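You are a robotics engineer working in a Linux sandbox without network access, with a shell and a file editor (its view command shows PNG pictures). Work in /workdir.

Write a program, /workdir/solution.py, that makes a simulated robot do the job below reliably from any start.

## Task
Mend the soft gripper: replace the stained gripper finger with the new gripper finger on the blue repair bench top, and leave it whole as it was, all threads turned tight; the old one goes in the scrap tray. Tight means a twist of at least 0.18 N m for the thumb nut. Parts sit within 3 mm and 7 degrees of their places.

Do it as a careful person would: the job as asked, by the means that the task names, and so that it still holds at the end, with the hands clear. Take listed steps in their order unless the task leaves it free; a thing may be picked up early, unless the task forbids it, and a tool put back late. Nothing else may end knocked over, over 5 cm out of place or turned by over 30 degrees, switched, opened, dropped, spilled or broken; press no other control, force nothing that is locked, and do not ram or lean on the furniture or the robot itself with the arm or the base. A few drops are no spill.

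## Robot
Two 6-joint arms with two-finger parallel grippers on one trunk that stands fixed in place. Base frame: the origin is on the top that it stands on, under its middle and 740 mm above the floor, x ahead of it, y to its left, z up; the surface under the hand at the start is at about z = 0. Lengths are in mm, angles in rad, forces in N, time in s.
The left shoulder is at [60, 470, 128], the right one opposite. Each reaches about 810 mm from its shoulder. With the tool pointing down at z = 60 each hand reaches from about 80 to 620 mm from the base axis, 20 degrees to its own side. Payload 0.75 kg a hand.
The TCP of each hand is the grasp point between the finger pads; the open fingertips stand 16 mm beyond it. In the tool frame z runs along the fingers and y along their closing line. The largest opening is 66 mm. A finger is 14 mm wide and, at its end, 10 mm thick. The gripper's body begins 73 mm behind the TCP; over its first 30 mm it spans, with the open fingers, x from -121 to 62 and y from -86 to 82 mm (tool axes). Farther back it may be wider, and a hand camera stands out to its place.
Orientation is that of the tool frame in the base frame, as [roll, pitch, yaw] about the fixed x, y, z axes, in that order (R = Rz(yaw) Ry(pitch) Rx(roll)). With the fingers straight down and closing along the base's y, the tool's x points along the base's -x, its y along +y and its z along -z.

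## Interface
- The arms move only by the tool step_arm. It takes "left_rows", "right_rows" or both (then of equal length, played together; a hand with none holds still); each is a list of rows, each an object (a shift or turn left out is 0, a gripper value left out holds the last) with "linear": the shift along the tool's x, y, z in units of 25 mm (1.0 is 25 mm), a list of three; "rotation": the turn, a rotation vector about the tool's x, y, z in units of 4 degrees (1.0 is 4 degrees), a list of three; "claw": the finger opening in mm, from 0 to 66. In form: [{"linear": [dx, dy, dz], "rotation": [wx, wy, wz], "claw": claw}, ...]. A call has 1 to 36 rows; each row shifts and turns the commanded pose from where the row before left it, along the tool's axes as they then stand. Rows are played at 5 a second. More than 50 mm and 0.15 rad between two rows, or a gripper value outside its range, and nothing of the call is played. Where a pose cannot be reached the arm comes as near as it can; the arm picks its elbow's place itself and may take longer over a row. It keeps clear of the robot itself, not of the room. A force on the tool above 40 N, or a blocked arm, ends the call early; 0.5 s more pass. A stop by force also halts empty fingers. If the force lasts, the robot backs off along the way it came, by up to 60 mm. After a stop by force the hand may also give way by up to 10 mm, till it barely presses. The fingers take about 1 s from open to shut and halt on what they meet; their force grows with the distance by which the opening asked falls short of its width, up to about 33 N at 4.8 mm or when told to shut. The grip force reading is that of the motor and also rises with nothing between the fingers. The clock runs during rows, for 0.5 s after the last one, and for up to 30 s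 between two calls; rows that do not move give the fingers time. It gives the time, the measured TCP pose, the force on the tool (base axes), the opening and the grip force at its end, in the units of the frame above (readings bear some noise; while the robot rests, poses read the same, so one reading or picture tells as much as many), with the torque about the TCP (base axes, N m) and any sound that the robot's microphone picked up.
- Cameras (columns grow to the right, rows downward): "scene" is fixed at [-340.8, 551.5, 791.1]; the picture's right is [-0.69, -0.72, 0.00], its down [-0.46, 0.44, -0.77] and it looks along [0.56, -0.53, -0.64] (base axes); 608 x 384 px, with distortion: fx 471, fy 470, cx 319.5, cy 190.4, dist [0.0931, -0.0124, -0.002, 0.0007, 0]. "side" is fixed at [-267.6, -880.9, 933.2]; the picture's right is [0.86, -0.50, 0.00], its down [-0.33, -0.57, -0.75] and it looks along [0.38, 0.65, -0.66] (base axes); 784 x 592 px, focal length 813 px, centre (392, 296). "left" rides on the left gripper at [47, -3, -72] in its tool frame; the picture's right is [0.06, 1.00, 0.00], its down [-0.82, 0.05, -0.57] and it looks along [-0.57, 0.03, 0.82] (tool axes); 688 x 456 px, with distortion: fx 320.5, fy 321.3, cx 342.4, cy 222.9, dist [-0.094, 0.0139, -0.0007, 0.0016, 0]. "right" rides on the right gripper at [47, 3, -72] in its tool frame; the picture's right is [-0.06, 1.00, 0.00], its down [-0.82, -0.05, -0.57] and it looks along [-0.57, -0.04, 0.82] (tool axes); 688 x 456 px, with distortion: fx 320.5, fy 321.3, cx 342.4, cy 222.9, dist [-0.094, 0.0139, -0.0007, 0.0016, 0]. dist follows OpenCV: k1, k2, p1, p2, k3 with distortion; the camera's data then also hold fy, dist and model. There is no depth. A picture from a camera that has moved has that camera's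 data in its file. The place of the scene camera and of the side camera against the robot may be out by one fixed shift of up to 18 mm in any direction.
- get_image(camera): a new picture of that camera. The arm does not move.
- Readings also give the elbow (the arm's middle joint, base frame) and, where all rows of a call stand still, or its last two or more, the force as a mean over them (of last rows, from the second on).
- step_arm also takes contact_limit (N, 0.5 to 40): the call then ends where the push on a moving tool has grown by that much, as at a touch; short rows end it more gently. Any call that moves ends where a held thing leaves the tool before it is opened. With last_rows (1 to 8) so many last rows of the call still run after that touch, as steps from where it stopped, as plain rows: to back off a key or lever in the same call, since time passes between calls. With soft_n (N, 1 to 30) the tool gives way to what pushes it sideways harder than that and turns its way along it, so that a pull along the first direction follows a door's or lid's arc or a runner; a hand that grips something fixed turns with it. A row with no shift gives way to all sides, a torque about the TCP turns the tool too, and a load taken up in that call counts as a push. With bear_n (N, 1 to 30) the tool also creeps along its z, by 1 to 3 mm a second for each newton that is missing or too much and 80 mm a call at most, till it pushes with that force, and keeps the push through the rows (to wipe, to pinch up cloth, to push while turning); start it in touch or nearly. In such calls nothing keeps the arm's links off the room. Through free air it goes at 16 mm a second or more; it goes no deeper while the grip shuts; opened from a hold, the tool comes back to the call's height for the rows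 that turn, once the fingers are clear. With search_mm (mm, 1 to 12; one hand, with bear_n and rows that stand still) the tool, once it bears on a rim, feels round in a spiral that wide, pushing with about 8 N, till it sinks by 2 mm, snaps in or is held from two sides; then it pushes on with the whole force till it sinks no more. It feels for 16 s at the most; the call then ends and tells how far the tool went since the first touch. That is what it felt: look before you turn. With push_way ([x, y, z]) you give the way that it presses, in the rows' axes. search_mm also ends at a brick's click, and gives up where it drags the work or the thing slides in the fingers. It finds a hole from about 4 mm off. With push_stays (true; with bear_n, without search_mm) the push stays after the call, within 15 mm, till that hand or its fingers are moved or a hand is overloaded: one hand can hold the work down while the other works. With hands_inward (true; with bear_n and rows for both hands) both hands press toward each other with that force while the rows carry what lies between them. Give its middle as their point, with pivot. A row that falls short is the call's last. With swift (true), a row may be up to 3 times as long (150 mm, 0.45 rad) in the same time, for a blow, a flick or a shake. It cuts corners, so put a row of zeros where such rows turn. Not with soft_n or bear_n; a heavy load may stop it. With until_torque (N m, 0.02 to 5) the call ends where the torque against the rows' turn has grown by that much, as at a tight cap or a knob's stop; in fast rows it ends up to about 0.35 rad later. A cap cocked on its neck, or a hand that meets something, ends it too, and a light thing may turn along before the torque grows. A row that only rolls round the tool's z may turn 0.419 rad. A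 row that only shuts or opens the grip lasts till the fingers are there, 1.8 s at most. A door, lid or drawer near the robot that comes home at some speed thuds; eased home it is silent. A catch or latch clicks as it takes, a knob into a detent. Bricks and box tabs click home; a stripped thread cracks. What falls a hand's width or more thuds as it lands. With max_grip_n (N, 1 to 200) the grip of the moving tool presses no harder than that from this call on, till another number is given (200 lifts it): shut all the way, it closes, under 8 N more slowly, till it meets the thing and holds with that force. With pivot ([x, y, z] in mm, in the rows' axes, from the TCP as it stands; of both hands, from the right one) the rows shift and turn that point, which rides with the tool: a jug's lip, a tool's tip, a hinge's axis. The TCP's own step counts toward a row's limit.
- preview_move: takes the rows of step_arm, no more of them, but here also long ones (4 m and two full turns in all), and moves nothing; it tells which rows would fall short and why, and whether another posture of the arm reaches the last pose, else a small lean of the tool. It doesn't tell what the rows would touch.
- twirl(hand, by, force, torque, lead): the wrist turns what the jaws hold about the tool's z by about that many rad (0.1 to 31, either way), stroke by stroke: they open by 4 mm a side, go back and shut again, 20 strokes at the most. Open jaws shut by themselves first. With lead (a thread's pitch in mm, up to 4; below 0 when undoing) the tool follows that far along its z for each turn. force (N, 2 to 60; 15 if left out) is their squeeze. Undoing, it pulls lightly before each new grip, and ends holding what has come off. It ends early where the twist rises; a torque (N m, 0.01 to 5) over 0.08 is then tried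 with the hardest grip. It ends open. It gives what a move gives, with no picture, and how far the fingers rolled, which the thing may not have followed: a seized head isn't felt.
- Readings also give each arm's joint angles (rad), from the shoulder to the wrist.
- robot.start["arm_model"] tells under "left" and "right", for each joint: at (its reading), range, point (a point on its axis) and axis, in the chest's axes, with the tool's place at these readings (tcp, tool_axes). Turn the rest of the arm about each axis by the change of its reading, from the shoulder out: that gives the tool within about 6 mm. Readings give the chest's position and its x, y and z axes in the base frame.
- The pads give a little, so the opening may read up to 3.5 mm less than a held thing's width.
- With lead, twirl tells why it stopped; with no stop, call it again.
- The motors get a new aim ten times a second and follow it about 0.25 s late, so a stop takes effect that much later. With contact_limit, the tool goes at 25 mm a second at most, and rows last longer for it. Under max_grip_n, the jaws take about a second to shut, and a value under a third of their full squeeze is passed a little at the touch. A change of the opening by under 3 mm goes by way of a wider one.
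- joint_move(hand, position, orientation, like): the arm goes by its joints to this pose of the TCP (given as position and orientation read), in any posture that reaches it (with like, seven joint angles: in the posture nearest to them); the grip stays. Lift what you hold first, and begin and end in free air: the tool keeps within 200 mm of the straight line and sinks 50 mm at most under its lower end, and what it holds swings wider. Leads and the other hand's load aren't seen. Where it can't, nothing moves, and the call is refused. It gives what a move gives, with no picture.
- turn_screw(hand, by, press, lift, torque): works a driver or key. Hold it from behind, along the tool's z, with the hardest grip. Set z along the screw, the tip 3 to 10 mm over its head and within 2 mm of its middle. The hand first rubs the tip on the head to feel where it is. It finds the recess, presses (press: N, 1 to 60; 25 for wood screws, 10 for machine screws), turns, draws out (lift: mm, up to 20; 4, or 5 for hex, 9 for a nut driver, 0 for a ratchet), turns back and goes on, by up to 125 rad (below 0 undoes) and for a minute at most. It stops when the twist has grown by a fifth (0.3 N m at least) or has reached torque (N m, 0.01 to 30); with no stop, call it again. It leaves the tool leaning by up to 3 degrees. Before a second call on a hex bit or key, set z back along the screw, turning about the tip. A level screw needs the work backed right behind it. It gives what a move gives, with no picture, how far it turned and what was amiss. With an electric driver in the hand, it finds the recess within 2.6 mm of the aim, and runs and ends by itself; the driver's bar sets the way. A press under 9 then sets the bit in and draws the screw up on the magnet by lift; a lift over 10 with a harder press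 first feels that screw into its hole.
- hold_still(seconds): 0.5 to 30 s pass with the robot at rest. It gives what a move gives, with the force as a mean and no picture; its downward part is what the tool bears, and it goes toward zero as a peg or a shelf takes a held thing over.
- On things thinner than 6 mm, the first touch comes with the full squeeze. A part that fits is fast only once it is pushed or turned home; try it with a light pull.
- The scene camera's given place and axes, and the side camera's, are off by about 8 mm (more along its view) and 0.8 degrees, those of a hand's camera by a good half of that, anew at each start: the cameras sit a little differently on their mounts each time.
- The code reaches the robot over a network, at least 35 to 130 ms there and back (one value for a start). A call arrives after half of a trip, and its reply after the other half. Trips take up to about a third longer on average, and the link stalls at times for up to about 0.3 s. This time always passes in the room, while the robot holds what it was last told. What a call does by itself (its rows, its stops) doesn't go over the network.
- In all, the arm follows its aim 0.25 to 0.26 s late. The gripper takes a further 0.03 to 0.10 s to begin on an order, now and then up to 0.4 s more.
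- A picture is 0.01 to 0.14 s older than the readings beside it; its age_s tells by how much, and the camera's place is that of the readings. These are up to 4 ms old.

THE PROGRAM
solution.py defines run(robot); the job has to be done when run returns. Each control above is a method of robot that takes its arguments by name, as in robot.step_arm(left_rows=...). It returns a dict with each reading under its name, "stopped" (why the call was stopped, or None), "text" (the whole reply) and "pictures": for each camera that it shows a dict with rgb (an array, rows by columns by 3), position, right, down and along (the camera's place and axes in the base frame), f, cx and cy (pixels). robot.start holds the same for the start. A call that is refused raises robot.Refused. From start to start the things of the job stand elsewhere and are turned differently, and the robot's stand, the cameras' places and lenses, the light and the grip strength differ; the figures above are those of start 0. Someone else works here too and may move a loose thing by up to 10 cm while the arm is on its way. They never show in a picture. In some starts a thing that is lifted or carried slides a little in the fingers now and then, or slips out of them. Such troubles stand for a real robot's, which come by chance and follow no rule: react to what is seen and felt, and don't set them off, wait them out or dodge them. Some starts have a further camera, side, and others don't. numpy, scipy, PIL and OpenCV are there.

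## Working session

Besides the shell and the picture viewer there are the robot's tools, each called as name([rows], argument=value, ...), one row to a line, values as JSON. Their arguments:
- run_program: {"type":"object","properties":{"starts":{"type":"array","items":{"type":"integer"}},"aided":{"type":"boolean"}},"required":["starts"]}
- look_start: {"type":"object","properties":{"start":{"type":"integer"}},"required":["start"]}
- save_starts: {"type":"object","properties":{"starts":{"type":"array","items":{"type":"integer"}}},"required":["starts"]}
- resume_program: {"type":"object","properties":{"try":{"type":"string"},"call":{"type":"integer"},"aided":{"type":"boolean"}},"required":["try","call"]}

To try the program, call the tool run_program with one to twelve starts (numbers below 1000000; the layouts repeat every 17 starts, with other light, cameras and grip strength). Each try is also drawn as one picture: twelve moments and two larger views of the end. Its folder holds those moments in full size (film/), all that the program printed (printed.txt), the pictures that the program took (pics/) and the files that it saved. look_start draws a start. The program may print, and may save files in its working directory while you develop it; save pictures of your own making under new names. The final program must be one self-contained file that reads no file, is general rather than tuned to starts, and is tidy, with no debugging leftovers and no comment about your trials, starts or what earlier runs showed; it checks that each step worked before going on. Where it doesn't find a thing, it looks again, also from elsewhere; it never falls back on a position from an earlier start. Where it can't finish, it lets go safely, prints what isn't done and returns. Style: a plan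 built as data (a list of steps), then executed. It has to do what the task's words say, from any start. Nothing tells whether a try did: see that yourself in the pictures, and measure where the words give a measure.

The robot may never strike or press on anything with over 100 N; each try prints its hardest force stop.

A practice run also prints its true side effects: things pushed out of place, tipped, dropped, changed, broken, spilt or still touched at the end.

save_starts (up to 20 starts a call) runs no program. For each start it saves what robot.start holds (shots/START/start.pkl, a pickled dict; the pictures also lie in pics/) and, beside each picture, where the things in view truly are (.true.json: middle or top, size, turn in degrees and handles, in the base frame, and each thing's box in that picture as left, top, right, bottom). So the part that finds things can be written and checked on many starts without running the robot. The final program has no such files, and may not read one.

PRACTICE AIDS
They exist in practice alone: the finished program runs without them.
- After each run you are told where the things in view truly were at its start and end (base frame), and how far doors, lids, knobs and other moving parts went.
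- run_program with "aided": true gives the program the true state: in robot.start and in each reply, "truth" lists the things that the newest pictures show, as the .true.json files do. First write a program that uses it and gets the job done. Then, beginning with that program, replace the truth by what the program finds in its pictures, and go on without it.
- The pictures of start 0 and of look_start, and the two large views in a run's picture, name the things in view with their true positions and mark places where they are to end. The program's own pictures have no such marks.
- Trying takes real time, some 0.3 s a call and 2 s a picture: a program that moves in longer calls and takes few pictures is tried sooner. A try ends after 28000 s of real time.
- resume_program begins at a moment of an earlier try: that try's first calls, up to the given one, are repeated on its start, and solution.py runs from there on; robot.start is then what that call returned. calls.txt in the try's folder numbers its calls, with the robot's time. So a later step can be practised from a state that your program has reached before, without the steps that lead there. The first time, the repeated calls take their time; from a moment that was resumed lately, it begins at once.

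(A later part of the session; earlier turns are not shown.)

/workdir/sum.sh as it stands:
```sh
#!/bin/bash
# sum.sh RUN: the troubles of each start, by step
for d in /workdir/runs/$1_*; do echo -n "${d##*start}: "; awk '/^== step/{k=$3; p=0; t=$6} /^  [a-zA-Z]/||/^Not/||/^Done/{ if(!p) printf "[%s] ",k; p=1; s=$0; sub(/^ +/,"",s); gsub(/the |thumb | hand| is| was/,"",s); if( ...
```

run_program(starts=[124,125,126,127,128,129,130,131,132,133,134,135])

```text
start 124: the program ran to its end; ended at 569 s after 331 calls; force stops 0; side effects: none; picture: runs/029_start124/film.png
truly, at the start (base frame, mm): gripper finger middle [139.0, 37.0, 40.0], turned 90.0 degrees; gripper finger middle [203.0, 308.0, 10.0], turned -109.0 degrees; clamp collar middle [182.0, 38.0, 57.0], turned -90.0 degrees; clamp collar middle [182.0, -38.0, 57.0], turned -90.0 degrees; thumb nut middle [182.0, 38.0, 72.0], turned -90.0 degrees; thumb nut middle [182.0, -38.0, 72.0], turned -90.0 degrees; stained gripper finger middle [138.0, -37.0, 40.0], turned -90.0 degrees; grip scrap top [120.0, -280.0, 4.0], turned -90.0 degrees; scrap tray middle [120.0, -280.0, 15.0], turned -90.0 degrees; leaflet middle [456.0, 346.0, 133.0], turned -102.0 degrees
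truly, at the end (base frame, mm): gripper finger middle [139.0, 37.0, 40.0], turned 90.0 degrees; gripper finger middle [138.0, -36.0, 40.0], turned -90.0 degrees; clamp collar middle [182.0, 38.0, 57.0], turned -90.0 degrees; clamp collar middle [182.0, -37.0, 57.0], turned -121.0 degrees; thumb nut middle [182.0, 38.0, 72.0], turned -113.0 degrees; thumb nut middle [182.0, -38.0, 72.0], turned -108.0 degrees; stained gripper finger middle [108.0, -279.0, 14.0], turned -88.0 degrees; grip scrap top [120.0, -280.0, 4.0], turned -90.0 degrees; scrap tray middle [120.0, -280.0, 15.0], turned -90.0 degrees; leaflet middle [456.0, 346.0, 133.0], turned -102.0 degrees
Done: the new finger is fitted, both thumb nuts are tight, and the stained finger lies in the scrap tray.

start 125: the program ran to its end; ended at 666 s after 413 calls; force stops 0; side effects: none; picture: runs/029_start125/film.png
truly, at the start (base frame, mm): gripper finger middle [139.0, 37.0, 40.0], turned 90.0 degrees; gripper finger middle [61.0, 305.0, 10.0], turned 79.0 degrees; clamp collar middle [182.0, 38.0, 57.0], turned -90.0 degrees; clamp collar middle [182.0, -38.0, 57.0], turned -90.0 degrees; thumb nut middle [182.0, 38.0, 72.0], turned -90.0 degrees; thumb nut middle [182.0, -38.0, 72.0], turned -90.0 degrees; stained gripper finger middle [138.0, -37.0, 40.0], turned -90.0 degrees; grip scrap top [120.0, -280.0, 4.0], turned -90.0 degrees; scrap tray middle [120.0, -280.0, 15.0], turned -90.0 degrees; leaflet middle [451.0, 326.0, 133.0], turned -102.0 degrees
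truly, at the end (base frame, mm): gripper finger middle [139.0, 37.0, 40.0], turned 90.0 degrees; gripper finger middle [139.0, -38.0, 40.0], turned -89.0 degrees; clamp collar middle [182.0, 38.0, 57.0], turned -90.0 degrees; clamp collar middle [181.0, -38.0, 57.0], turned -179.0 degrees; thumb nut middle [182.0, 38.0, 72.0], turned -114.0 degrees; thumb nut middle [182.0, -38.0, 72.0], turned 158.0 degrees; stained gripper finger middle [117.0, -279.0, 14.0], turned -90.0 degrees; grip scrap top [120.0, -280.0, 4.0], turned -90.0 degrees; scrap tray middle [120.0, -280.0, 15.0], turned -90.0 degrees; leaflet middle [451.0, 326.0, 133.0], turned -102.0 degrees
Done: the new finger is fitted, both thumb nuts are tight, and the stained finger lies in the scrap tray.

start 126: the program ran to its end; ended at 713 s after 452 calls; force stops 0; side effects: none; picture: runs/029_start126/film.png
truly, at the start (base frame, mm): gripper finger middle [139.0, 87.0, 40.0], turned 90.0 degrees; gripper finger middle [139.0, 271.0, 10.0], turned 30.0 degrees; clamp collar middle [182.0, 88.0, 57.0], turned -90.0 degrees; clamp collar middle [182.0, 12.0, 57.0], turned -90.0 degrees; thumb nut middle [182.0, 88.0, 72.0], turned -90.0 degrees; thumb nut middle [182.0, 12.0, 72.0], turned -90.0 degrees; stained gripper finger middle [139.0, 13.0, 40.0], turned -90.0 degrees; grip scrap top [120.0, -230.0, 4.0], turned -90.0 degrees; scrap tray middle [120.0, -230.0, 15.0], turned -90.0 degrees; leaflet middle [501.0, 390.0, 133.0], turned -89.0 degrees
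truly, at the end (base frame, mm): gripper finger middle [139.0, 87.0, 40.0], turned 90.0 degrees; gripper finger middle [138.0, 14.0, 40.0], turned -91.0 degrees; clamp collar middle [182.0, 88.0, 57.0], turned -90.0 degrees; clamp collar middle [182.0, 11.0, 57.0], turned 179.0 degrees; thumb nut middle [182.0, 88.0, 72.0], turned -113.0 degrees; thumb nut middle [182.0, 12.0, 72.0], turned 174.0 degrees; stained gripper finger middle [131.0, -230.0, 14.0], turned -90.0 degrees; grip scrap top [120.0, -230.0, 4.0], turned -90.0 degrees; scrap tray middle [120.0, -230.0, 15.0], turned -90.0 degrees; leaflet middle [501.0, 390.0, 133.0], turned -89.0 degrees
Done: the new finger is fitted, both thumb nuts are tight, and the stained finger lies in the scrap tray.

start 127: the program ran to its end; ended at 608 s after 339 calls; force stops 1, the hardest at 47 N; side effects: none; picture: runs/029_start127/film.png
truly, at the start (base frame, mm): gripper finger middle [139.0, 37.0, 40.0], turned 90.0 degrees; gripper finger middle [92.0, 246.0, 10.0], turned 92.0 degrees; clamp collar middle [182.0, 38.0, 57.0], turned -90.0 degrees; clamp collar middle [182.0, -38.0, 57.0], turned -90.0 degrees; thumb nut middle [182.0, 38.0, 72.0], turned -90.0 degrees; thumb nut middle [182.0, -38.0, 72.0], turned -90.0 degrees; stained gripper finger middle [138.0, -37.0, 40.0], turned -90.0 degrees; grip scrap top [120.0, -280.0, 4.0], turned -90.0 degrees; leaflet middle [449.0, 244.0, 133.0], turned -79.0 degrees; scrap tray middle [120.0, -280.0, 15.0], turned -90.0 degrees
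truly, at the end (base frame, mm): gripper finger middle [139.0, 37.0, 40.0], turned 90.0 degrees; gripper finger middle [139.0, -37.0, 40.0], turned -90.0 degrees; clamp collar middle [182.0, 38.0, 57.0], turned -90.0 degrees; clamp collar middle [183.0, -38.0, 57.0], turned -150.0 degrees; thumb nut middle [182.0, 38.0, 72.0], turned -113.0 degrees; thumb nut middle [182.0, -38.0, 72.0], turned -46.0 degrees; stained gripper finger middle [114.0, -282.0, 14.0], turned -86.0 degrees; grip scrap top [120.0, -280.0, 4.0], turned -90.0 degrees; scrap tray middle [120.0, -280.0, 15.0], turned -90.0 degrees; leaflet middle [449.0, 244.0, 133.0], turned -79.0 degrees
Done: the new finger is fitted, both thumb nuts are tight, and the stained finger lies in the scrap tray.

start 128: the program ran to its end; ended at 632 s after 371 calls; force stops 0; side effects: none; picture: runs/029_start128/film.png
truly, at the start (base frame, mm): gripper finger middle [139.0, 87.0, 40.0], turned 90.0 degrees; gripper finger middle [217.0, 272.0, 10.0], turned -162.0 degrees; clamp collar middle [182.0, 88.0, 57.0], turned -90.0 degrees; clamp collar middle [182.0, 12.0, 57.0], turned -90.0 degrees; thumb nut middle [182.0, 88.0, 72.0], turned -90.0 degrees; thumb nut middle [182.0, 12.0, 72.0], turned -90.0 degrees; stained gripper finger middle [139.0, 13.0, 40.0], turned -90.0 degrees; grip scrap top [120.0, -230.0, 4.0], turned -90.0 degrees; leaflet middle [436.0, 321.0, 133.0], turned -93.0 degrees; scrap tray middle [120.0, -230.0, 15.0], turned -90.0 degrees
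truly, at the end (base frame, mm): gripper finger middle [139.0, 87.0, 40.0], turned 90.0 degrees; gripper finger middle [138.0, 13.0, 40.0], turned -90.0 degrees; clamp collar middle [182.0, 88.0, 57.0], turned -90.0 degrees; clamp collar middle [182.0, 12.0, 57.0], turned -87.0 degrees; thumb nut middle [182.0, 88.0, 72.0], turned -114.0 degrees; thumb nut middle [182.0, 12.0, 72.0], turned -140.0 degrees; stained gripper finger middle [123.0, -228.0, 14.0], turned -91.0 degrees; grip scrap top [120.0, -230.0, 4.0], turned -90.0 degrees; scrap tray middle [120.0, -230.0, 15.0], turned -90.0 degrees; leaflet middle [436.0, 321.0, 133.0], turned -93.0 degrees
Done: the new finger is fitted, both thumb nuts are tight, and the stained finger lies in the scrap tray.

start 129: the program ran to its end; ended at 134 s after 61 calls; force stops 0; side effects: none; picture: runs/029_start129/film.png
truly, at the start (base frame, mm): gripper finger middle [139.0, 37.0, 40.0], turned 90.0 degrees; gripper finger middle [95.0, 153.0, 10.0], turned -58.0 degrees; clamp collar middle [182.0, 38.0, 57.0], turned -90.0 degrees; clamp collar middle [182.0, -38.0, 57.0], turned -90.0 degrees; thumb nut middle [182.0, 38.0, 72.0], turned -90.0 degrees; thumb nut middle [182.0, -38.0, 72.0], turned -90.0 degrees; stained gripper finger middle [138.0, -37.0, 40.0], turned -90.0 degrees; grip scrap top [120.0, -280.0, 4.0], turned -90.0 degrees; leaflet middle [457.0, 223.0, 133.0], turned -87.0 degrees; scrap tray middle [120.0, -280.0, 15.0], turned -90.0 degrees
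truly, at the end (base frame, mm): gripper finger middle [139.0, 37.0, 40.0], turned 90.0 degrees; gripper finger middle [95.0, 153.0, 10.0], turned -58.0 degrees; clamp collar middle [182.0, 38.0, 57.0], turned -90.0 degrees; clamp collar middle [182.0, -38.0, 57.0], turned -90.0 degrees; thumb nut middle [182.0, 38.0, 72.0], turned -90.0 degrees; thumb nut middle [182.0, -38.0, 72.0], turned -90.0 degrees; stained gripper finger middle [138.0, -37.0, 40.0], turned -90.0 degrees; grip scrap top [120.0, -280.0, 4.0], turned -90.0 degrees; scrap tray middle [120.0, -280.0, 15.0], turned -90.0 degrees; leaflet middle [457.0, 223.0, 133.0], turned -87.0 degrees
Not done: unscrew the thumb nut; set the thumb nut aside; set the collar aside; put the stained finger in the

start 130: the program ran to its end; ended at 133 s after 62 calls; force stops 0; side effects: none; picture: runs/029_start130/film.png
truly, at the start (base frame, mm): gripper finger middle [139.0, 37.0, 40.0], turned 90.0 degrees; gripper finger middle [41.0, 224.0, 10.0], turned -180.0 degrees; clamp collar middle [182.0, 38.0, 57.0], turned -90.0 degrees; clamp collar middle [182.0, -38.0, 57.0], turned -90.0 degrees; thumb nut middle [182.0, 38.0, 72.0], turned -90.0 degrees; thumb nut middle [182.0, -38.0, 72.0], turned -90.0 degrees; stained gripper finger middle [138.0, -37.0, 40.0], turned -90.0 degrees; grip scrap top [120.0, -280.0, 4.0], turned -90.0 degrees; leaflet middle [391.0, 344.0, 133.0], turned -87.0 degrees; scrap tray middle [120.0, -280.0, 15.0], turned -90.0 degrees
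truly, at the end (base frame, mm): gripper finger middle [139.0, 37.0, 40.0], turned 90.0 degrees; gripper finger middle [41.0, 224.0, 10.0], turned -180.0 degrees; clamp collar middle [182.0, 38.0, 57.0], turned -90.0 degrees; clamp collar middle [182.0, -38.0, 57.0], turned -90.0 degrees; thumb nut middle [182.0, 38.0, 72.0], turned -90.0 degrees; thumb nut middle [182.0, -38.0, 72.0], turned -90.0 degrees; stained gripper finger middle [138.0, -37.0, 40.0], turned -90.0 degrees; grip scrap top [120.0, -280.0, 4.0], turned -90.0 degrees; leaflet middle [391.0, 344.0, 133.0], turned -87.0 degrees; scrap tray middle [120.0, -280.0, 15.0], turned -90.0 degrees
Not done: unscrew the thumb nut; set the thumb nut aside; set the collar aside; put the stained finger in the

start 131: the program ran to its end; ended at 132 s after 61 calls; force stops 0; side effects: none; picture: runs/029_start131/film.png
truly, at the start (base frame, mm): gripper finger middle [139.0, 37.0, 40.0], turned 90.0 degrees; gripper finger middle [86.0, 289.0, 10.0], turned -26.0 degrees; clamp collar middle [182.0, 38.0, 57.0], turned -90.0 degrees; clamp collar middle [182.0, -38.0, 57.0], turned -90.0 degrees; thumb nut middle [182.0, 38.0, 72.0], turned -90.0 degrees; thumb nut middle [182.0, -38.0, 72.0], turned -90.0 degrees; stained gripper finger middle [138.0, -37.0, 40.0], turned -90.0 degrees; grip scrap top [120.0, -280.0, 4.0], turned -90.0 degrees; leaflet middle [469.0, 223.0, 133.0], turned -99.0 degrees; scrap tray middle [120.0, -280.0, 15.0], turned -90.0 degrees
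truly, at the end (base frame, mm): gripper finger middle [139.0, 37.0, 40.0], turned 90.0 degrees; gripper finger middle [86.0, 289.0, 10.0], turned -26.0 degrees; clamp collar middle [182.0, 38.0, 57.0], turned -90.0 degrees; clamp collar middle [182.0, -38.0, 57.0], turned -90.0 degrees; thumb nut middle [182.0, 38.0, 72.0], turned -90.0 degrees; thumb nut middle [182.0, -38.0, 72.0], turned -90.0 degrees; stained gripper finger middle [138.0, -37.0, 40.0], turned -90.0 degrees; grip scrap top [120.0, -280.0, 4.0], turned -90.0 degrees; scrap tray middle [120.0, -280.0, 15.0], turned -90.0 degrees; leaflet middle [469.0, 223.0, 133.0], turned -99.0 degrees
Not done: unscrew the thumb nut; set the thumb nut aside; set the collar aside; put the stained finger in the

start 132: the program ran to its end; ended at 546 s after 331 calls; force stops 0; side effects: none; picture: runs/029_start132/film.png
truly, at the start (base frame, mm): gripper finger middle [139.0, 37.0, 40.0], turned 90.0 degrees; gripper finger middle [159.0, 137.0, 10.0], turned 114.0 degrees; clamp collar middle [182.0, 38.0, 57.0], turned -90.0 degrees; clamp collar middle [182.0, -38.0, 57.0], turned -90.0 degrees; thumb nut middle [182.0, 38.0, 72.0], turned -90.0 degrees; thumb nut middle [182.0, -38.0, 72.0], turned -90.0 degrees; stained gripper finger middle [138.0, -37.0, 40.0], turned -90.0 degrees; grip scrap top [120.0, -280.0, 4.0], turned -90.0 degrees; scrap tray middle [120.0, -280.0, 15.0], turned -90.0 degrees; leaflet middle [389.0, 341.0, 133.0], turned -87.0 degrees
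truly, at the end (base frame, mm): gripper finger middle [139.0, 37.0, 40.0], turned 90.0 degrees; gripper finger middle [138.0, -36.0, 40.0], turned -91.0 degrees; clamp collar middle [182.0, 38.0, 57.0], turned -90.0 degrees; clamp collar middle [182.0, -38.0, 57.0], turned 169.0 degrees; thumb nut middle [182.0, 38.0, 72.0], turned -113.0 degrees; thumb nut middle [182.0, -38.0, 72.0], turned -139.0 degrees; stained gripper finger middle [116.0, -280.0, 14.0], turned -89.0 degrees; grip scrap top [120.0, -280.0, 4.0], turned -90.0 degrees; leaflet middle [389.0, 341.0, 133.0], turned -87.0 degrees; scrap tray middle [120.0, -280.0, 15.0], turned -90.0 degrees
Done: the new finger is fitted, both thumb nuts are tight, and the stained finger lies in the scrap tray.

start 133: the program ran to its end; ended at 570 s after 353 calls; force stops 0; side effects: none; picture: runs/029_start133/film.png
truly, at the start (base frame, mm): gripper finger middle [138.0, 37.0, 40.0], turned 90.0 degrees; gripper finger middle [44.0, 289.0, 10.0], turned -108.0 degrees; clamp collar middle [182.0, 38.0, 57.0], turned -90.0 degrees; clamp collar middle [182.0, -38.0, 57.0], turned -90.0 degrees; thumb nut middle [182.0, 38.0, 72.0], turned -90.0 degrees; thumb nut middle [182.0, -38.0, 72.0], turned -90.0 degrees; stained gripper finger middle [138.0, -37.0, 40.0], turned -90.0 degrees; grip scrap top [120.0, -280.0, 4.0], turned -90.0 degrees; leaflet middle [505.0, 279.0, 133.0], turned -89.0 degrees; scrap tray middle [120.0, -280.0, 15.0], turned -90.0 degrees
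truly, at the end (base frame, mm): gripper finger middle [138.0, 37.0, 40.0], turned 90.0 degrees; gripper finger middle [138.0, -36.0, 40.0], turned -90.0 degrees; clamp collar middle [182.0, 38.0, 57.0], turned -90.0 degrees; clamp collar middle [183.0, -39.0, 57.0], turned -119.0 degrees; thumb nut middle [182.0, 38.0, 72.0], turned -113.0 degrees; thumb nut middle [182.0, -38.0, 72.0], turned -156.0 degrees; stained gripper finger middle [115.0, -280.0, 14.0], turned -89.0 degrees; grip scrap top [120.0, -280.0, 4.0], turned -90.0 degrees; scrap tray middle [120.0, -280.0, 15.0], turned -90.0 degrees; leaflet middle [505.0, 279.0, 133.0], turned -89.0 degrees
Done: the new finger is fitted, both thumb nuts are tight, and the stained finger lies in the scrap tray.

start 134: the program ran to its end; ended at 700 s after 407 calls; force stops 0; side effects: none; picture: runs/029_start134/film.png
truly, at the start (base frame, mm): gripper finger middle [139.0, 87.0, 40.0], turned 90.0 degrees; gripper finger middle [309.0, 183.0, 10.0], turned 97.0 degrees; clamp collar middle [182.0, 88.0, 57.0], turned -90.0 degrees; clamp collar middle [182.0, 12.0, 57.0], turned -90.0 degrees; thumb nut middle [182.0, 88.0, 72.0], turned -90.0 degrees; thumb nut middle [182.0, 12.0, 72.0], turned -90.0 degrees; stained gripper finger middle [139.0, 13.0, 40.0], turned -90.0 degrees; grip scrap top [120.0, -230.0, 4.0], turned -90.0 degrees; scrap tray middle [120.0, -230.0, 15.0], turned -90.0 degrees; leaflet middle [519.0, 359.0, 133.0], turned -91.0 degrees
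truly, at the end (base frame, mm): gripper finger middle [139.0, 87.0, 40.0], turned 90.0 degrees; gripper finger middle [138.0, 13.0, 40.0], turned -90.0 degrees; clamp collar middle [182.0, 88.0, 57.0], turned -90.0 degrees; clamp collar middle [182.0, 12.0, 57.0], turned -92.0 degrees; thumb nut middle [182.0, 88.0, 72.0], turned -113.0 degrees; thumb nut middle [182.0, 12.0, 72.0], turned -153.0 degrees; stained gripper finger middle [122.0, -228.0, 14.0], turned -89.0 degrees; grip scrap top [120.0, -230.0, 4.0], turned -90.0 degrees; scrap tray middle [120.0, -230.0, 15.0], turned -90.0 degrees; leaflet middle [519.0, 359.0, 133.0], turned -91.0 degrees
Done: the new finger is fitted, both thumb nuts are tight, and the stained finger lies in the scrap tray.

start 135: the program ran to its end; ended at 563 s after 340 calls; force stops 0; side effects: none; picture: runs/029_start135/film.png
truly, at the start (base frame, mm): gripper finger middle [139.0, 37.0, 40.0], turned 90.0 degrees; gripper finger middle [138.0, 168.0, 10.0], turned 113.0 degrees; clamp collar middle [182.0, 38.0, 57.0], turned -90.0 degrees; clamp collar middle [182.0, -38.0, 57.0], turned -90.0 degrees; thumb nut middle [182.0, 38.0, 72.0], turned -90.0 degrees; thumb nut middle [182.0, -38.0, 72.0], turned -90.0 degrees; stained gripper finger middle [138.0, -37.0, 40.0], turned -90.0 degrees; grip scrap top [120.0, -280.0, 4.0], turned -90.0 degrees; leaflet middle [475.0, 210.0, 133.0], turned -80.0 degrees; scrap tray middle [120.0, -280.0, 15.0], turned -90.0 degrees
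truly, at the end (base frame, mm): gripper finger middle [139.0, 37.0, 40.0], turned 90.0 degrees; gripper finger middle [139.0, -36.0, 40.0], turned -90.0 degrees; clamp collar middle [182.0, 38.0, 57.0], turned -90.0 degrees; clamp collar middle [182.0, -38.0, 57.0], turned -104.0 degrees; thumb nut middle [182.0, 38.0, 72.0], turned -111.0 degrees; thumb nut middle [182.0, -38.0, 72.0], turned -144.0 degrees; stained gripper finger middle [116.0, -280.0, 14.0], turned -90.0 degrees; grip scrap top [120.0, -280.0, 4.0], turned -90.0 degrees; scrap tray middle [120.0, -280.0, 15.0], turned -90.0 degrees; leaflet middle [475.0, 210.0, 133.0], turned -80.0 degrees
Done: the new finger is fitted, both thumb nuts are tight, and the stained finger lies in the scrap tray.
```

```bash
cd /workdir && ./sum.sh 029; cat runs/029_start129/trace.txt | cut -c1-200 | head -120
```

```text
124: [17] Done: new finger fitted, both ; t=565
125: [5] soft gripper not seen; [17] Done: new finger fitted, both ; t=662
126: [5] soft gripper not seen; +++[17] Done: new finger fitted, both ; t=709
127: [11] jaws missed new finger; [17] Done: new finger fitted, both ; t=604
128: [5] soft gripper not seen; ++[12] jaws missed collar; [17] Done: new finger fitted, both ; t=628
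129: [5] soft gripper not seen; +++++++Not done: unscrew nut; set nut; t=26
130: [5] soft gripper not seen; +++++++Not done: unscrew nut; set nut; t=25
131: [5] soft gripper not seen; +++++++Not done: unscrew nut; set nut; t=25
132: [17] Done: new finger fitted, both ; t=543
133: [17] Done: new finger fitted, both ; t=566
134: [17] Done: new finger fitted, both ; t=696
135: [5] soft gripper not seen; [17] Done: new finger fitted, both ; t=559
== step 0 call 0 t=0 find how the right camera sits
    1 3s shift l [190. 310. 220.] gap [-0.2 -0.4 -3.9] [ 0.7  0.6 -0. ] F[ 2.3 -1.3  2. ] Tz0.01 w65.9/0
== step 1 call 1 t=3 find how the left camera sits
    2 6s shift r [ 250. -290.  220.] gap [ 0.9  1.1 -2.3] [0.  0.4 0. ] F[2.8 2.5 2.1] Tz-0.01 w66.0/0
== step 2 call 2 t=6 find the soft gripper
    3 9s shift r [160. -20. 220.] gap [-2.8 -2.4  4.9] [ 0.5  0.3 -0.2] F[-0.9 -6.  -2.9] Tz0.01 w66.0/0
    4 9s gripper 0.90/151 0.88/196 0.81/589 -1
    5 12s shift r [ 140.3 -189.2  220. ] gap [-0.4 -2.5 -6.3] [-0.6  0.2  0.2] F[0.7 3.6 0.9] Tz0.03 w66.0/0
    6 12s sight True 0.83/406 [ 0.9 -4.3  0.4] [-39.2  -9.4   0.1]
    base [170.3 -19.2   0. ] -2.2637149032848565
== step 3 call 6 t=12 find where the left hand truly is
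    7 14s shift r [ 250. -290.  220.] gap [-1.8  2.5 -1.1] [-0.6 -0.6 -0.3] F[2.8 1.1 1.9] Tz0.00 w66.0/0
    8 18s shift l [170.3 -19.2 180. ] gap [-2.3  0.8 -0.2] [-0.6  0.2 -0.2] F[-1.5  7.3 -2.6] Tz0.01 w65.9/0
    9 18s sight True 0.46/337 0.86/352 [ 2.8 -2.9 -7.7] [-17.  -25.8  -2.9]
== step 4 call 9 t=18 find the scrap tray
    10 22s shift l [190. 310. 220.] gap [-1.2  0.5 -4.5] [ 1.2 -0.2  0.3] F[ 1.8 -1.5  1.1] Tz0.02 w65.9/0
    11 24s shift r [  70. -250.  220.] gap [ 3.1  1.7 -1.7] [-0.3  1.1 -0.2] F[1.  1.5 1.3] Tz-0.01 w66.0/0
    12 24s locate scrap tray 0.97/93 [ 102.5 -305.9   13.4] -2.4 tilt 1.9 
    13 26s shift r [  42.3 -306.4  220. ] gap [ 0.6  2.9 -1.5] [-0.6  0.1  0.3] F[0.2 2.  1.1] Tz-0.01 w66.0/0
    14 26s locate scrap tray 0.95/130 0.96/130 [ 109.1 -307.2    8. ] 178.1 tilt 1.5 
== step 5 call 14 t=26 unscrew the thumb nut
    15 28s jaws 46 [  41.  -311.2  221.8] F[-0.3 -0.7  0. ] Tz0.02 w45.9/0
    16 33s shift r [168.8 -57.2 130. ] gap [ 0.7 -0.  -0.5] [ 0.7  0.1 -0.3] F[-1.4 -4.4 -1.4] Tz0.03 w45.9/0
    17 33s sight False 0.93/67 0.93/67 0.93/67 [ 1.  -4.3  2.8] [-32.2 -10.8   0.1]
  the soft gripper is not seen
    18 35s jaws 66.0 [168.1 -57.  129.6] F[-0.5 -4.3 -0.7] Tz0.03 w66.1/0
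    19 39s shift r [108.8 -57.2 220. ] gap [ 0.  -3.2  2.4] [0.3 0.4 0.7] F[-0.2 -0.3 -2.2] Tz-0.01 w66.1/0
    20 39s sight True 0.82/402 [ 1.9 -4.4  2.4] [-32.7 -11.3  -1. ]
    20 39s locate thumb nut 0.86/73 0.35/72 0.35/113 0.36/112 0.54/85 0.38/85 0.40/97 0.33/110 0.40/109 0.86/73 [169.4 -57.4  71.1] -2.3 tilt 0.8 
    21 42s jaws 46 [107.9 -51.3 217. ] F[ 0.4  0.2 -1.7] Tz-0.02 w45.9/0
    22 46s shift r [168.8 -57.2 130. ] gap [-1.8  0.2 -2.9] [-0.2  0.1 -0.7] F[-0.3  1.1  1. ] Tz0.02 w45.9/0
    23 46s sight False 0.90/67 0.92/67 0.92/67 [ 1.9 -4.4  2.4] [-32.7 -11.3  -1. ]
  the soft gripper is not seen
    24 48s jaws 66.0 [171.  -57.4 132.5] F[ 0.4 -0.1  1. ] Tz0.01 w65.9/0
    25 53s shift r [108.8 -57.2 220. ] gap [ 0.4 -2.4  2.8] [0.3 0.1 0.7] F[ 0.6 -0.8 -1.7] Tz0.02 w65.9/0
    26 53s sight True 0.81/390 [ 1.9 -4.4  2.3] [-33.3 -11.2  -0.9]
    26 53s locate thumb nut 0.88/72 0.30/72 0.29/113 0.49/113 0.52/84 0.47/85 0.32/110 0.38/109 0.43/73 0.88/72 [169.8 -57.4  70.4] -2.3 tilt 1.3 
    27 55s jaws 46 [107.6 -54.4 218.9] F[-0.7 -1.4 -2.4] Tz-0.01 w46.0/0
    28 60s shift r [168.8 -57.2 130. ] gap [-1.5 -0.1 -1.9] [-0.2  0.1 -0.4] F[0.4 2.2 0.6] Tz0.01 w46.0/0
    29 60s sight False 0.88/67 0.91/67 0.91/67 [ 1.9 -4.4  2.3] [-33.3 -11.2  -0.9]
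  the soft gripper is not seen
    30 62s jaws 66.0 [170.2 -57.3 131.5] F[0.2 0.9 1.7] Tz0.02 w66.0/0
    31 66s shift r [108.8 -57.2 220. ] gap [ 0.7 -2.2  1.8] [-0.   0.1  0.4] F[-0.9 -1.7 -2.2] Tz-0.06 w66.0/0
    32 66s sight True 0.83/399 [ 1.9 -4.5  2.4] [-33.6 -10.9  -1. ]
    32 66s locate thumb nut 0.89/72 0.33/73 0.33/114 0.41/113 0.42/85 0.56/85 0.30/109 0.40/109 0.38/73 0.89/72 [169.8 -57.4  70.3] -2.3 tilt 1.1 
    33 69s jaws 46 [107.9 -54.8 219. ] F[ 0.4  0.5 -0.4] Tz-0.06 w46.2/0
    34 74s shift r [168.8 -57.2 130. ] gap [-1.5 -1.5 -2.1] [-0.2  0.1 -0.3] F[0.2 1.1 2.2] Tz0.00 w46.2/0
    35 74s sight False 0.90/67 0.93/67 0.93/67 [ 1.9 -4.5  2.4] [-33.6 -10.9  -1. ]
  the soft gripper is not seen
    36 75s jaws 66.0 [170.2 -55.9 131.7] F[-0.1  1.4  1.4] Tz-0.01 w65.8/0
    37 80s shift r [108.8 -57.2 220. ] gap [ 1.7 -2.4  3.3] [0.3 0.1 0.3] F[-0.2  0.5 -3.1] Tz-0.02 w65.8/0
    38 80s sight True 0.82/391 [ 1.9 -4.4  2.4] [-33.3 -11.1  -0.8]
    38 80s locate thumb nut 0.85/72 0.32/73 0.37/114 0.42/113 0.55/84 0.42/85 0.43/109 0.32/109 0.42/97 0.85/72 [169.  -57.3  71.7] -2.3 tilt 0.9 
    39 82s jaws 46 [106.8 -55.3 218.6] F[-0.2  0.  -0.9] Tz-0.02 w46.2/0
    40 87s shift r [168.8 -57.2 130. ] gap [-2.3 -0.4 -4.7] [-0.2 -0.  -0.3] F[0.6 0.3 1.1] Tz0.06 w46.2/0
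    41 87s sight False 0.87/67 0.89/66 0.91/65 [ 1.9 -4.4  2.4] [-33.3 -11.1  -0.8]
  the soft gripper is not seen
    42 89s jaws 66.0 [170.7 -56.9 133.5] F[-0.6  1.1  1.9] Tz0.00 w65.9/0
    43 93s shift r [108.8 -57.2 220. ] gap [ 2.1 -2.1  2.6] [0.2 0.  0.3] F[-0.4 -1.4 -2.1] Tz0.00 w65.9/0
    44 93s sight True 0.83/393 [ 1.9 -4.4  2.3] [-33.2 -11.2  -1. ]
    44 93s locate thumb nut 0.87/72 0.29/72 0.31/113 0.36/113 0.54/84 0.43/84 0.41/109 0.37/108 0.51/97 0.87/72 [169.6 -57.4  70.7] -2.3 tilt 1.4 
    45 96s jaws 46 [106.9 -54.8 217.5] F[ 0.1 -0.4 -2. ] Tz0.00 w46.3/0
    46 100s shift r [168.8 -57.2 130. ] gap [-2.6 -0.3 -3. ] [-0.3  0.3 -0.3] F[0.6 0.6 1.6] Tz0.00 w46.3/0
    47 100s sight False 0.87/68 0.91/68 0.91/68 [ 1.9 -4.4  2.3] [-33.2 -11.2  -1. ]
  the soft gripper is not seen
    48 102s jaws 66.0 [171.3 -57.  131.9] F[0.5 1.  1.7] Tz0.06 w66.1/0
    49 107s shift r [108.8 -57.2 220. ] gap [ 0.1 -1.8  4.4] [ 0.4 -0.2  0.4] F[ 0.6  0.8 -1.8] Tz-0.02 w66.1/0
    50 107s sight True 0.82/387 [ 1.9 -4.4  2.3] [-33.2 -11.2  -0.9]
    50 107s locate thumb nut 0.88/72 0.28/72 0.36/113 0.38/113 0.55/84 0.45/84 0.46/97 0.37/109 0.33/109 0.88/72 [169.2 -57.4  71.2] -2.3 tilt 1.1 
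    51 109s jaws 46 [108.2 -55.8 217. ] F[-0.1  0.3 -1.2] Tz-0.02 w46.1/0
    52 114s shift r [168.8 -57.2 130. ] gap [ 0.4 -0.6 -3.7] [-0.3  0.3 -0.6] F[0.3 1.2 1.1] Tz0.07 w46.1/0
    53 114s sight False 0.91/67 0.92/67 0.92/67 [ 1.9 -4.4  2.3] [-33.2 -11.2  -0.9]
  the soft gripper is not seen
    54 116s jaws 66.0 [168.7 -56.5 133.2] F[-0.3 -0.1  1.2] Tz0.03 w65.9/0
    55 120s shift r [108.8 -57.2 220. ] gap [ 0.5 -1.6  2.3] [0.5 0.2 0.6] F[-0.1 -1.2 -3.2] Tz-0.04 w65.9/0
    56 120s sight True 0.81/386 [ 1.9 -4.4  2.3] [-33.3 -11.2  -1.1]
    56 120s locate thumb nut 0.87/72 0.28/72 0.36/113 0.39/112 0.54/84 0.41/85 0.40/97 0.40/108 0.25/108 0.86/72 [169.8 -57.4  70.3] -2.3 tilt 1.4 
    57 123s jaws 46 [107.9 -55.4 218.1] F[ 0.5 -0.1 -1.1] Tz-0.01 w46.3/0
    58 128s shift r [168.8 -57.2 130. ] gap [-0.5 -1.7 -3.1] [-0.6 -0.1 -0.2] F[-0.1  0.3  2. ] Tz0.03 w46.3/0
    59 128s sight False 0.92/67 0.93/67 0.93/67 [ 1.9 -4.4  2.3] [-33.3 -11.2  -1.1]
  the soft gripper is not seen
    60 130s jaws 66.0 [168.9 -55.8 132. ] F[0.8 0.3 0.9] Tz-0.02 w66.0/0
    61 134s shift r [ 250. -290.  220.] gap [-0.9 -1.6 -3.5] [-0.7 -0.4  0.2] F[1.6 2.3 1. ] Tz-0.02 w66.0/0
Not done: unscrew the thumb nut; set the thumb nut aside; set the collar aside; put the stained finger in the scrap tray; see that the thumb nut is out of the way; see that the collar is out of the wa
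```

```bash
cd /workdir && sed -n 270,335p src/60_job*; cat trace.py; cat dev.py
```

```text
        hand.bear(5, [{}] * 3 + [{"linear": (hand.pose.R.T @ pull / 14 / 25).tolist()}] * 14)

    def hover_over_fitted(self, hand, thing):
        """Brings the open jaws over the uppermost thing on the stud; gives the pose to grasp it at."""
        tool = self.stud.raised(thing.seat) @ thing.grasp
        hand.set_jaws(thing.width + 20)
        hand.travel(tool.raised(55))
        seen = self.see_on_stud(hand, self.stud, thing)
        self.stack.pop()
        thing.place = self.stud.raised(thing.seat)
        if not seen:
            raise Trouble(f"the {thing.name} is not seen on the stud")
        return tool

    def take(self, hand, thing):
        """Picks a thing up from wherever it is, unless the hand has it already."""
        if hand.load is thing:
            return
        if not self.is_fitted(thing):
            self.find(hand, thing)
            if thing.is_threaded and norm(thing.place.p - self.stud.raised(thing.seat + 4).p) < 9:
                self.stack.append("nut")
                thing.place = None
        if self.is_fitted(thing) and thing.is_threaded:
            return self.unscrew(hand, thing)
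        tool = self.hover_over_fitted(hand, thing) if self.is_fitted(thing) else self.hover_over_loose(hand, thing)
        with self.trying(tool):
            hand.go(tool.backed(32), 3, 8, 8)
            hand.go(tool.backed(17), 1.5, 4, 8)
            touched = hand.lower(tool)
            if not hand.is_at(tool, 4, 4, 4):
                raise Trouble(f"the jaws do not get round the {thing.name}")
            if touched or hand.read("force")[2] > 7:
                hand.go(hand.pose.raised(3), 2, 1.5, 8)
            hand.set_jaws(0)
            if not hand.grips(thing):
                raise Trouble(f"the jaws missed the {thing.name}")
        self.lift(hand, thing, Pose(tool.R, hand.pose.p).inverse @ thing.place)

    def take_well(self, hand, thing):
        """Takes a thing for fitting it. If it lies or sits awkwardly, it is stood in a clear place and taken anew."""
        for _ in range(5):
            self.take(hand, thing)
            if thing.is_well_held:
                return
            self.put_aside(hand)
        raise Trouble(f"the {thing.name} does not get well into the hand")

    def lift(self, hand, thing, hold):
        x, _, z = hold(thing.grips[0])
        hand.load, thing.place = thing, None
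        thing.hold = hold.moved([x, 0, z] - hold(thing.grips[0]) if thing.is_round else 0)
        hand.rise(self.passing_height(hand, [hand.pose]), 6)
        self.check_hold(hand, hand.look())

    def bulk(self, hand, spare=20):
        """Points on the hand, its jaws open by so much more, and on its load, in the tool frame."""
        return np.vstack([hand_hull(hand.opening + spare), hand.load.hold(hand.load.shape.edges[:, :3])])

    def passing_height(self, hand, poses):
        """The lowest height of the TCP at which hand and load are well clear of everything in all these poses."""
        bulk = self.bulk(hand)
        return 20 + self.obstacles(hand.load).lift_over(np.vstack([pose.at_height(0)(bulk) for pose in poses]), 15)

    def carry(self, hand, goal):
        """Takes the load to a goal, no higher than the things on the way call for. A finger is turned beside the


# ======== development only
import pickle as _pk, sys as _sys, types as _ty, io as _io
np.set_printoptions(precision=1, suppress=True, linewidth=250)
_print=print; _T=open('trace.txt','w')
def print(*a,**k): _print(*a,**k,file=_T,flush=True)
_M=_ty.ModuleType('sol'); _sys.modules['sol']=_M
for _c in (Pose,Shape,Thing,Hand,Job): _c.__module__='sol'; setattr(_M,_c.__name__,_c)
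class _Log:
    def __init__(s,r): s._r=r; s.start=r.start; s.Refused=r.Refused; s.L=[('start','',{},r.start)]; s.n=0; s.t=r.start['time_s']; s.truth=None
    def __getattr__(s,name):
        def f(**k):
            r=getattr(s._r,name)(**k); s.n+=1; s.t=r.get('time_s',s.t)
            if name=='get_image': s.truth=r.get('truth')
            s.L.append((name,s.n,k,r))
            if r.get('stopped'): print('      STOP',s.n,r['stopped'])
            x=[l for l in r['text'].split('\n') if l and not l.startswith(('left_','right_','chest','time_s','left joints','right joints','stopped in',' taken','stops so far','every row is in'))]
            if x and name!='get_image': print('      TEXT',x)
            return r
        return f
    def save(s): _pk.dump(s.L,open('log.pkl','wb'))
def _P(*a): print('   ',_R.n,f'{_R.t:.0f}s',*a)
def _wrap(cls,name,after):
    f=getattr(cls,name)
    def g(*a,**k):
        r=f(*a,**k); after(r,*a,**k); return r
    setattr(cls,name,g)
def _st(h):
    s=f"F{h.read('force')} Tz{h.read('torque')[2]:.2f} w{h.opening}/{float(h.read('grip_force')):.0f}"
    if h.load and _J.base: w=_J.stud.inverse@h.pose@h.load.hold; s+=f' load@stud{w.p}' if norm(w.p[:2])<20 else ''
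    return s
_wrap(Hand,'shift',lambda r,h,g,stride=40,**o:_P('shift' if o.get('contact_limit',99)>20 else 'lower',h.side[0],g.p,'gap',g.p-h.pose.p,turn_of(g.R@h.pose.R.T),_st(h)))
_wrap(Hand,'bear',lambda r,h,f,rows,**o:_P('bear',f,len(rows),o,h.pose.p,_st(h)))
_wrap(Hand,'roll',lambda r,h,d,*a,**o:_P('roll',round(d),o,h.pose.p,'twist',round(h.twist(h.pose)),_st(h)))
_wrap(Hand,'set_jaws',lambda r,h,w,*a:_P('jaws',w,h.pose.p,_st(h)))
_wrap(Hand,'settle',lambda r,h:_P('settle',h.pose.p,_st(h)))
_wrap(Job,'choose_grasp',lambda r,j,h,t,*a:_P('grasp',r[0].p,'yaw',round(wrapped(r[0].yaw-180)),'lean',round(slope(-r[0].R[:,2])),'open',round(r[1]),'room',round(r[2],1)))
_wrap(Hand,'reaches',lambda r,h,g:r or _P('unreachable',g.p,round(wrapped(g.yaw-180)),round(slope(-g.R[:,2]))))
_wrap(Hand,'torque',lambda r,h:_P('torque',round(r,3)))
_FITS=[]
_wrap(Picture,'fit',lambda r,*a,**k:_FITS.append(f'{r.share:.2f}/{r.count}'))
def _fits():
    s=' '.join(_FITS); _FITS.clear(); return s
def _true(th,near):
    nm={'thumb nut':'thumb nut','collar':'clamp collar','stained finger':'stained gripper finger','new finger':'gripper finger','scrap tray':'scrap tray'}[th.name]
    T=[t for t in _R.truth or [] if t['name']==nm and not(t['centre'][2]>35 and abs(t['centre'][1]-_GOOD[0])<3 and abs(t['centre'][0]-160)<25)]
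    return ' true '+str([(t['centre'],t['yaw']+90,t['tilt']) for t in T]) if T else ''
_GOOD=[38]
_wrap(Job,'correct_pose',lambda r,j,h,p:_P('sight',r,_fits(),turn_of(h.error.R),h.error.p))
def _loc(r,j,h,p,t,g,*a):
    if r:
        x=[r(t.middle),round(r.yaw,1),'tilt',round(slope(r.R[:,2]),1)]
        if t is h.load: k=h.pose.inverse@r; x+=['hold',k(t.grasp.p),np.degrees(k.R[:2,2])]
    else: x=['NONE',len(g)]
    _P('locate',t.name,_fits(),*x,_true(t,g))
_wrap(Job,'locate',_loc)
_wrap(Job,'recognise_gripper',lambda r,j,h,p:_P('gripper',_fits(),j.side))
_co=carry_out
def _save(job,name):
    b=_io.BytesIO(); p=_pk.Pickler(b); p.persistent_id=lambda o:'r' if o is _R else None; p.dump((job,_R.n)); open(name,'wb').write(b.getvalue())
def _load(path):
    u=_pk.Unpickler(open('/workdir/runs/'+path,'rb')); u.persistent_load=lambda i:_R; job,_R.n=u.load(); return job
def carry_out(job,step):
    k=PLAN.index(step); _save(job,f'step{k}.pkl'); print(f'== step {k} call {_R.n} t={_R.t:.0f} ',end='')
    r=_co(job,step)
    if step.action.__name__=='find_gripper' and r: print('    base',job.base.p,job.base.yaw); _GOOD[0]=38 if job.base.p[1]<25 else 88
    return r
_run=run
_ji=Job.__init__
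def _init(s,r):
    global _J; _J=s; _ji(s,r)
Job.__init__=_init
RESUME=None; UNTIL=99; EXPERIMENT=None
def run(robot):
    global _R,_J
    _R=_Log(robot)
    try:
        if RESUME:
            _J=_load(f'{RESUME[0]}/step{RESUME[1]}.pkl'); _GOOD[0]=38 if _J.base.p[1]<25 else 88
            if EXPERIMENT: return EXPERIMENT(_J)
            for step in PLAN[RESUME[1]:UNTIL]:
                if not carry_out(_J,step): print('Not done'); return
        elif EXPERIMENT:
            job=Job(_R)
            for step in PLAN[:UNTIL]: assert carry_out(job,step)
            EXPERIMENT(job)
        else: _run(_R)
    finally:
        _R.save(); L=open('trace.txt').read().split('\n')
        _print('\n'.join([l[:110] for l in L if l.startswith(('  ','Done','Not')) and not l.startswith('   ')][-1:]))
import glob,pickle,time
src=''.join(open(f).read() for f in sorted(glob.glob('/workdir/src/*.py')))
exec(compile(src,'src','exec'))
np.set_printoptions(precision=2, suppress=True, linewidth=200)
def load(run):
    d=glob.glob(f'/workdir/runs/{run}'+('' if run.endswith('/') else '*'))[0]
    L=pickle.load(open(d+'/log.pkl','rb')); out=[]; last=None
    for n,tag,k,r in L:
        if 'left_position' in r: last=r
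        if n=='get_image':
            c=Picture(r['pictures'][k['camera']]); c.name=k['camera']; c.read=last; c.tag=tag; c.truth=r.get('truth'); out.append(c)
    return L,out
def overlay(c,shape,pose,mask=None,k=2,im=None,col=(255,0,255)):
    if im is None:
        im=c.rgb.copy()
        if mask is not None: im[mask]=im[mask]*.7+[40,0,0]
        im=cv2.resize(im.astype(np.uint8),None,fx=k,fy=k,interpolation=cv2.INTER_CUBIC)
    P=shape.edges[:,:3]; P=P[~shape.hides(P,pose.inverse.p)]; uv=c.project(pose(P)); uv=uv[c.inside(uv,mask)]
    for u in uv: cv2.circle(im,tuple(np.round(((u+.5)*k-.5)*8).astype(int)),7,col,-1,cv2.LINE_AA,3)
    return im
def sheet(ims,cols,name='/workdir/v/a.png'):
    ims=[np.uint8(i) for i in ims]; ims=ims+[ims[0]*0]*(-len(ims)%cols)
    cv2.imwrite(name,np.vstack([np.hstack(ims[i:i+cols]) for i in range(0,len(ims),cols)])[...,::-1])
```

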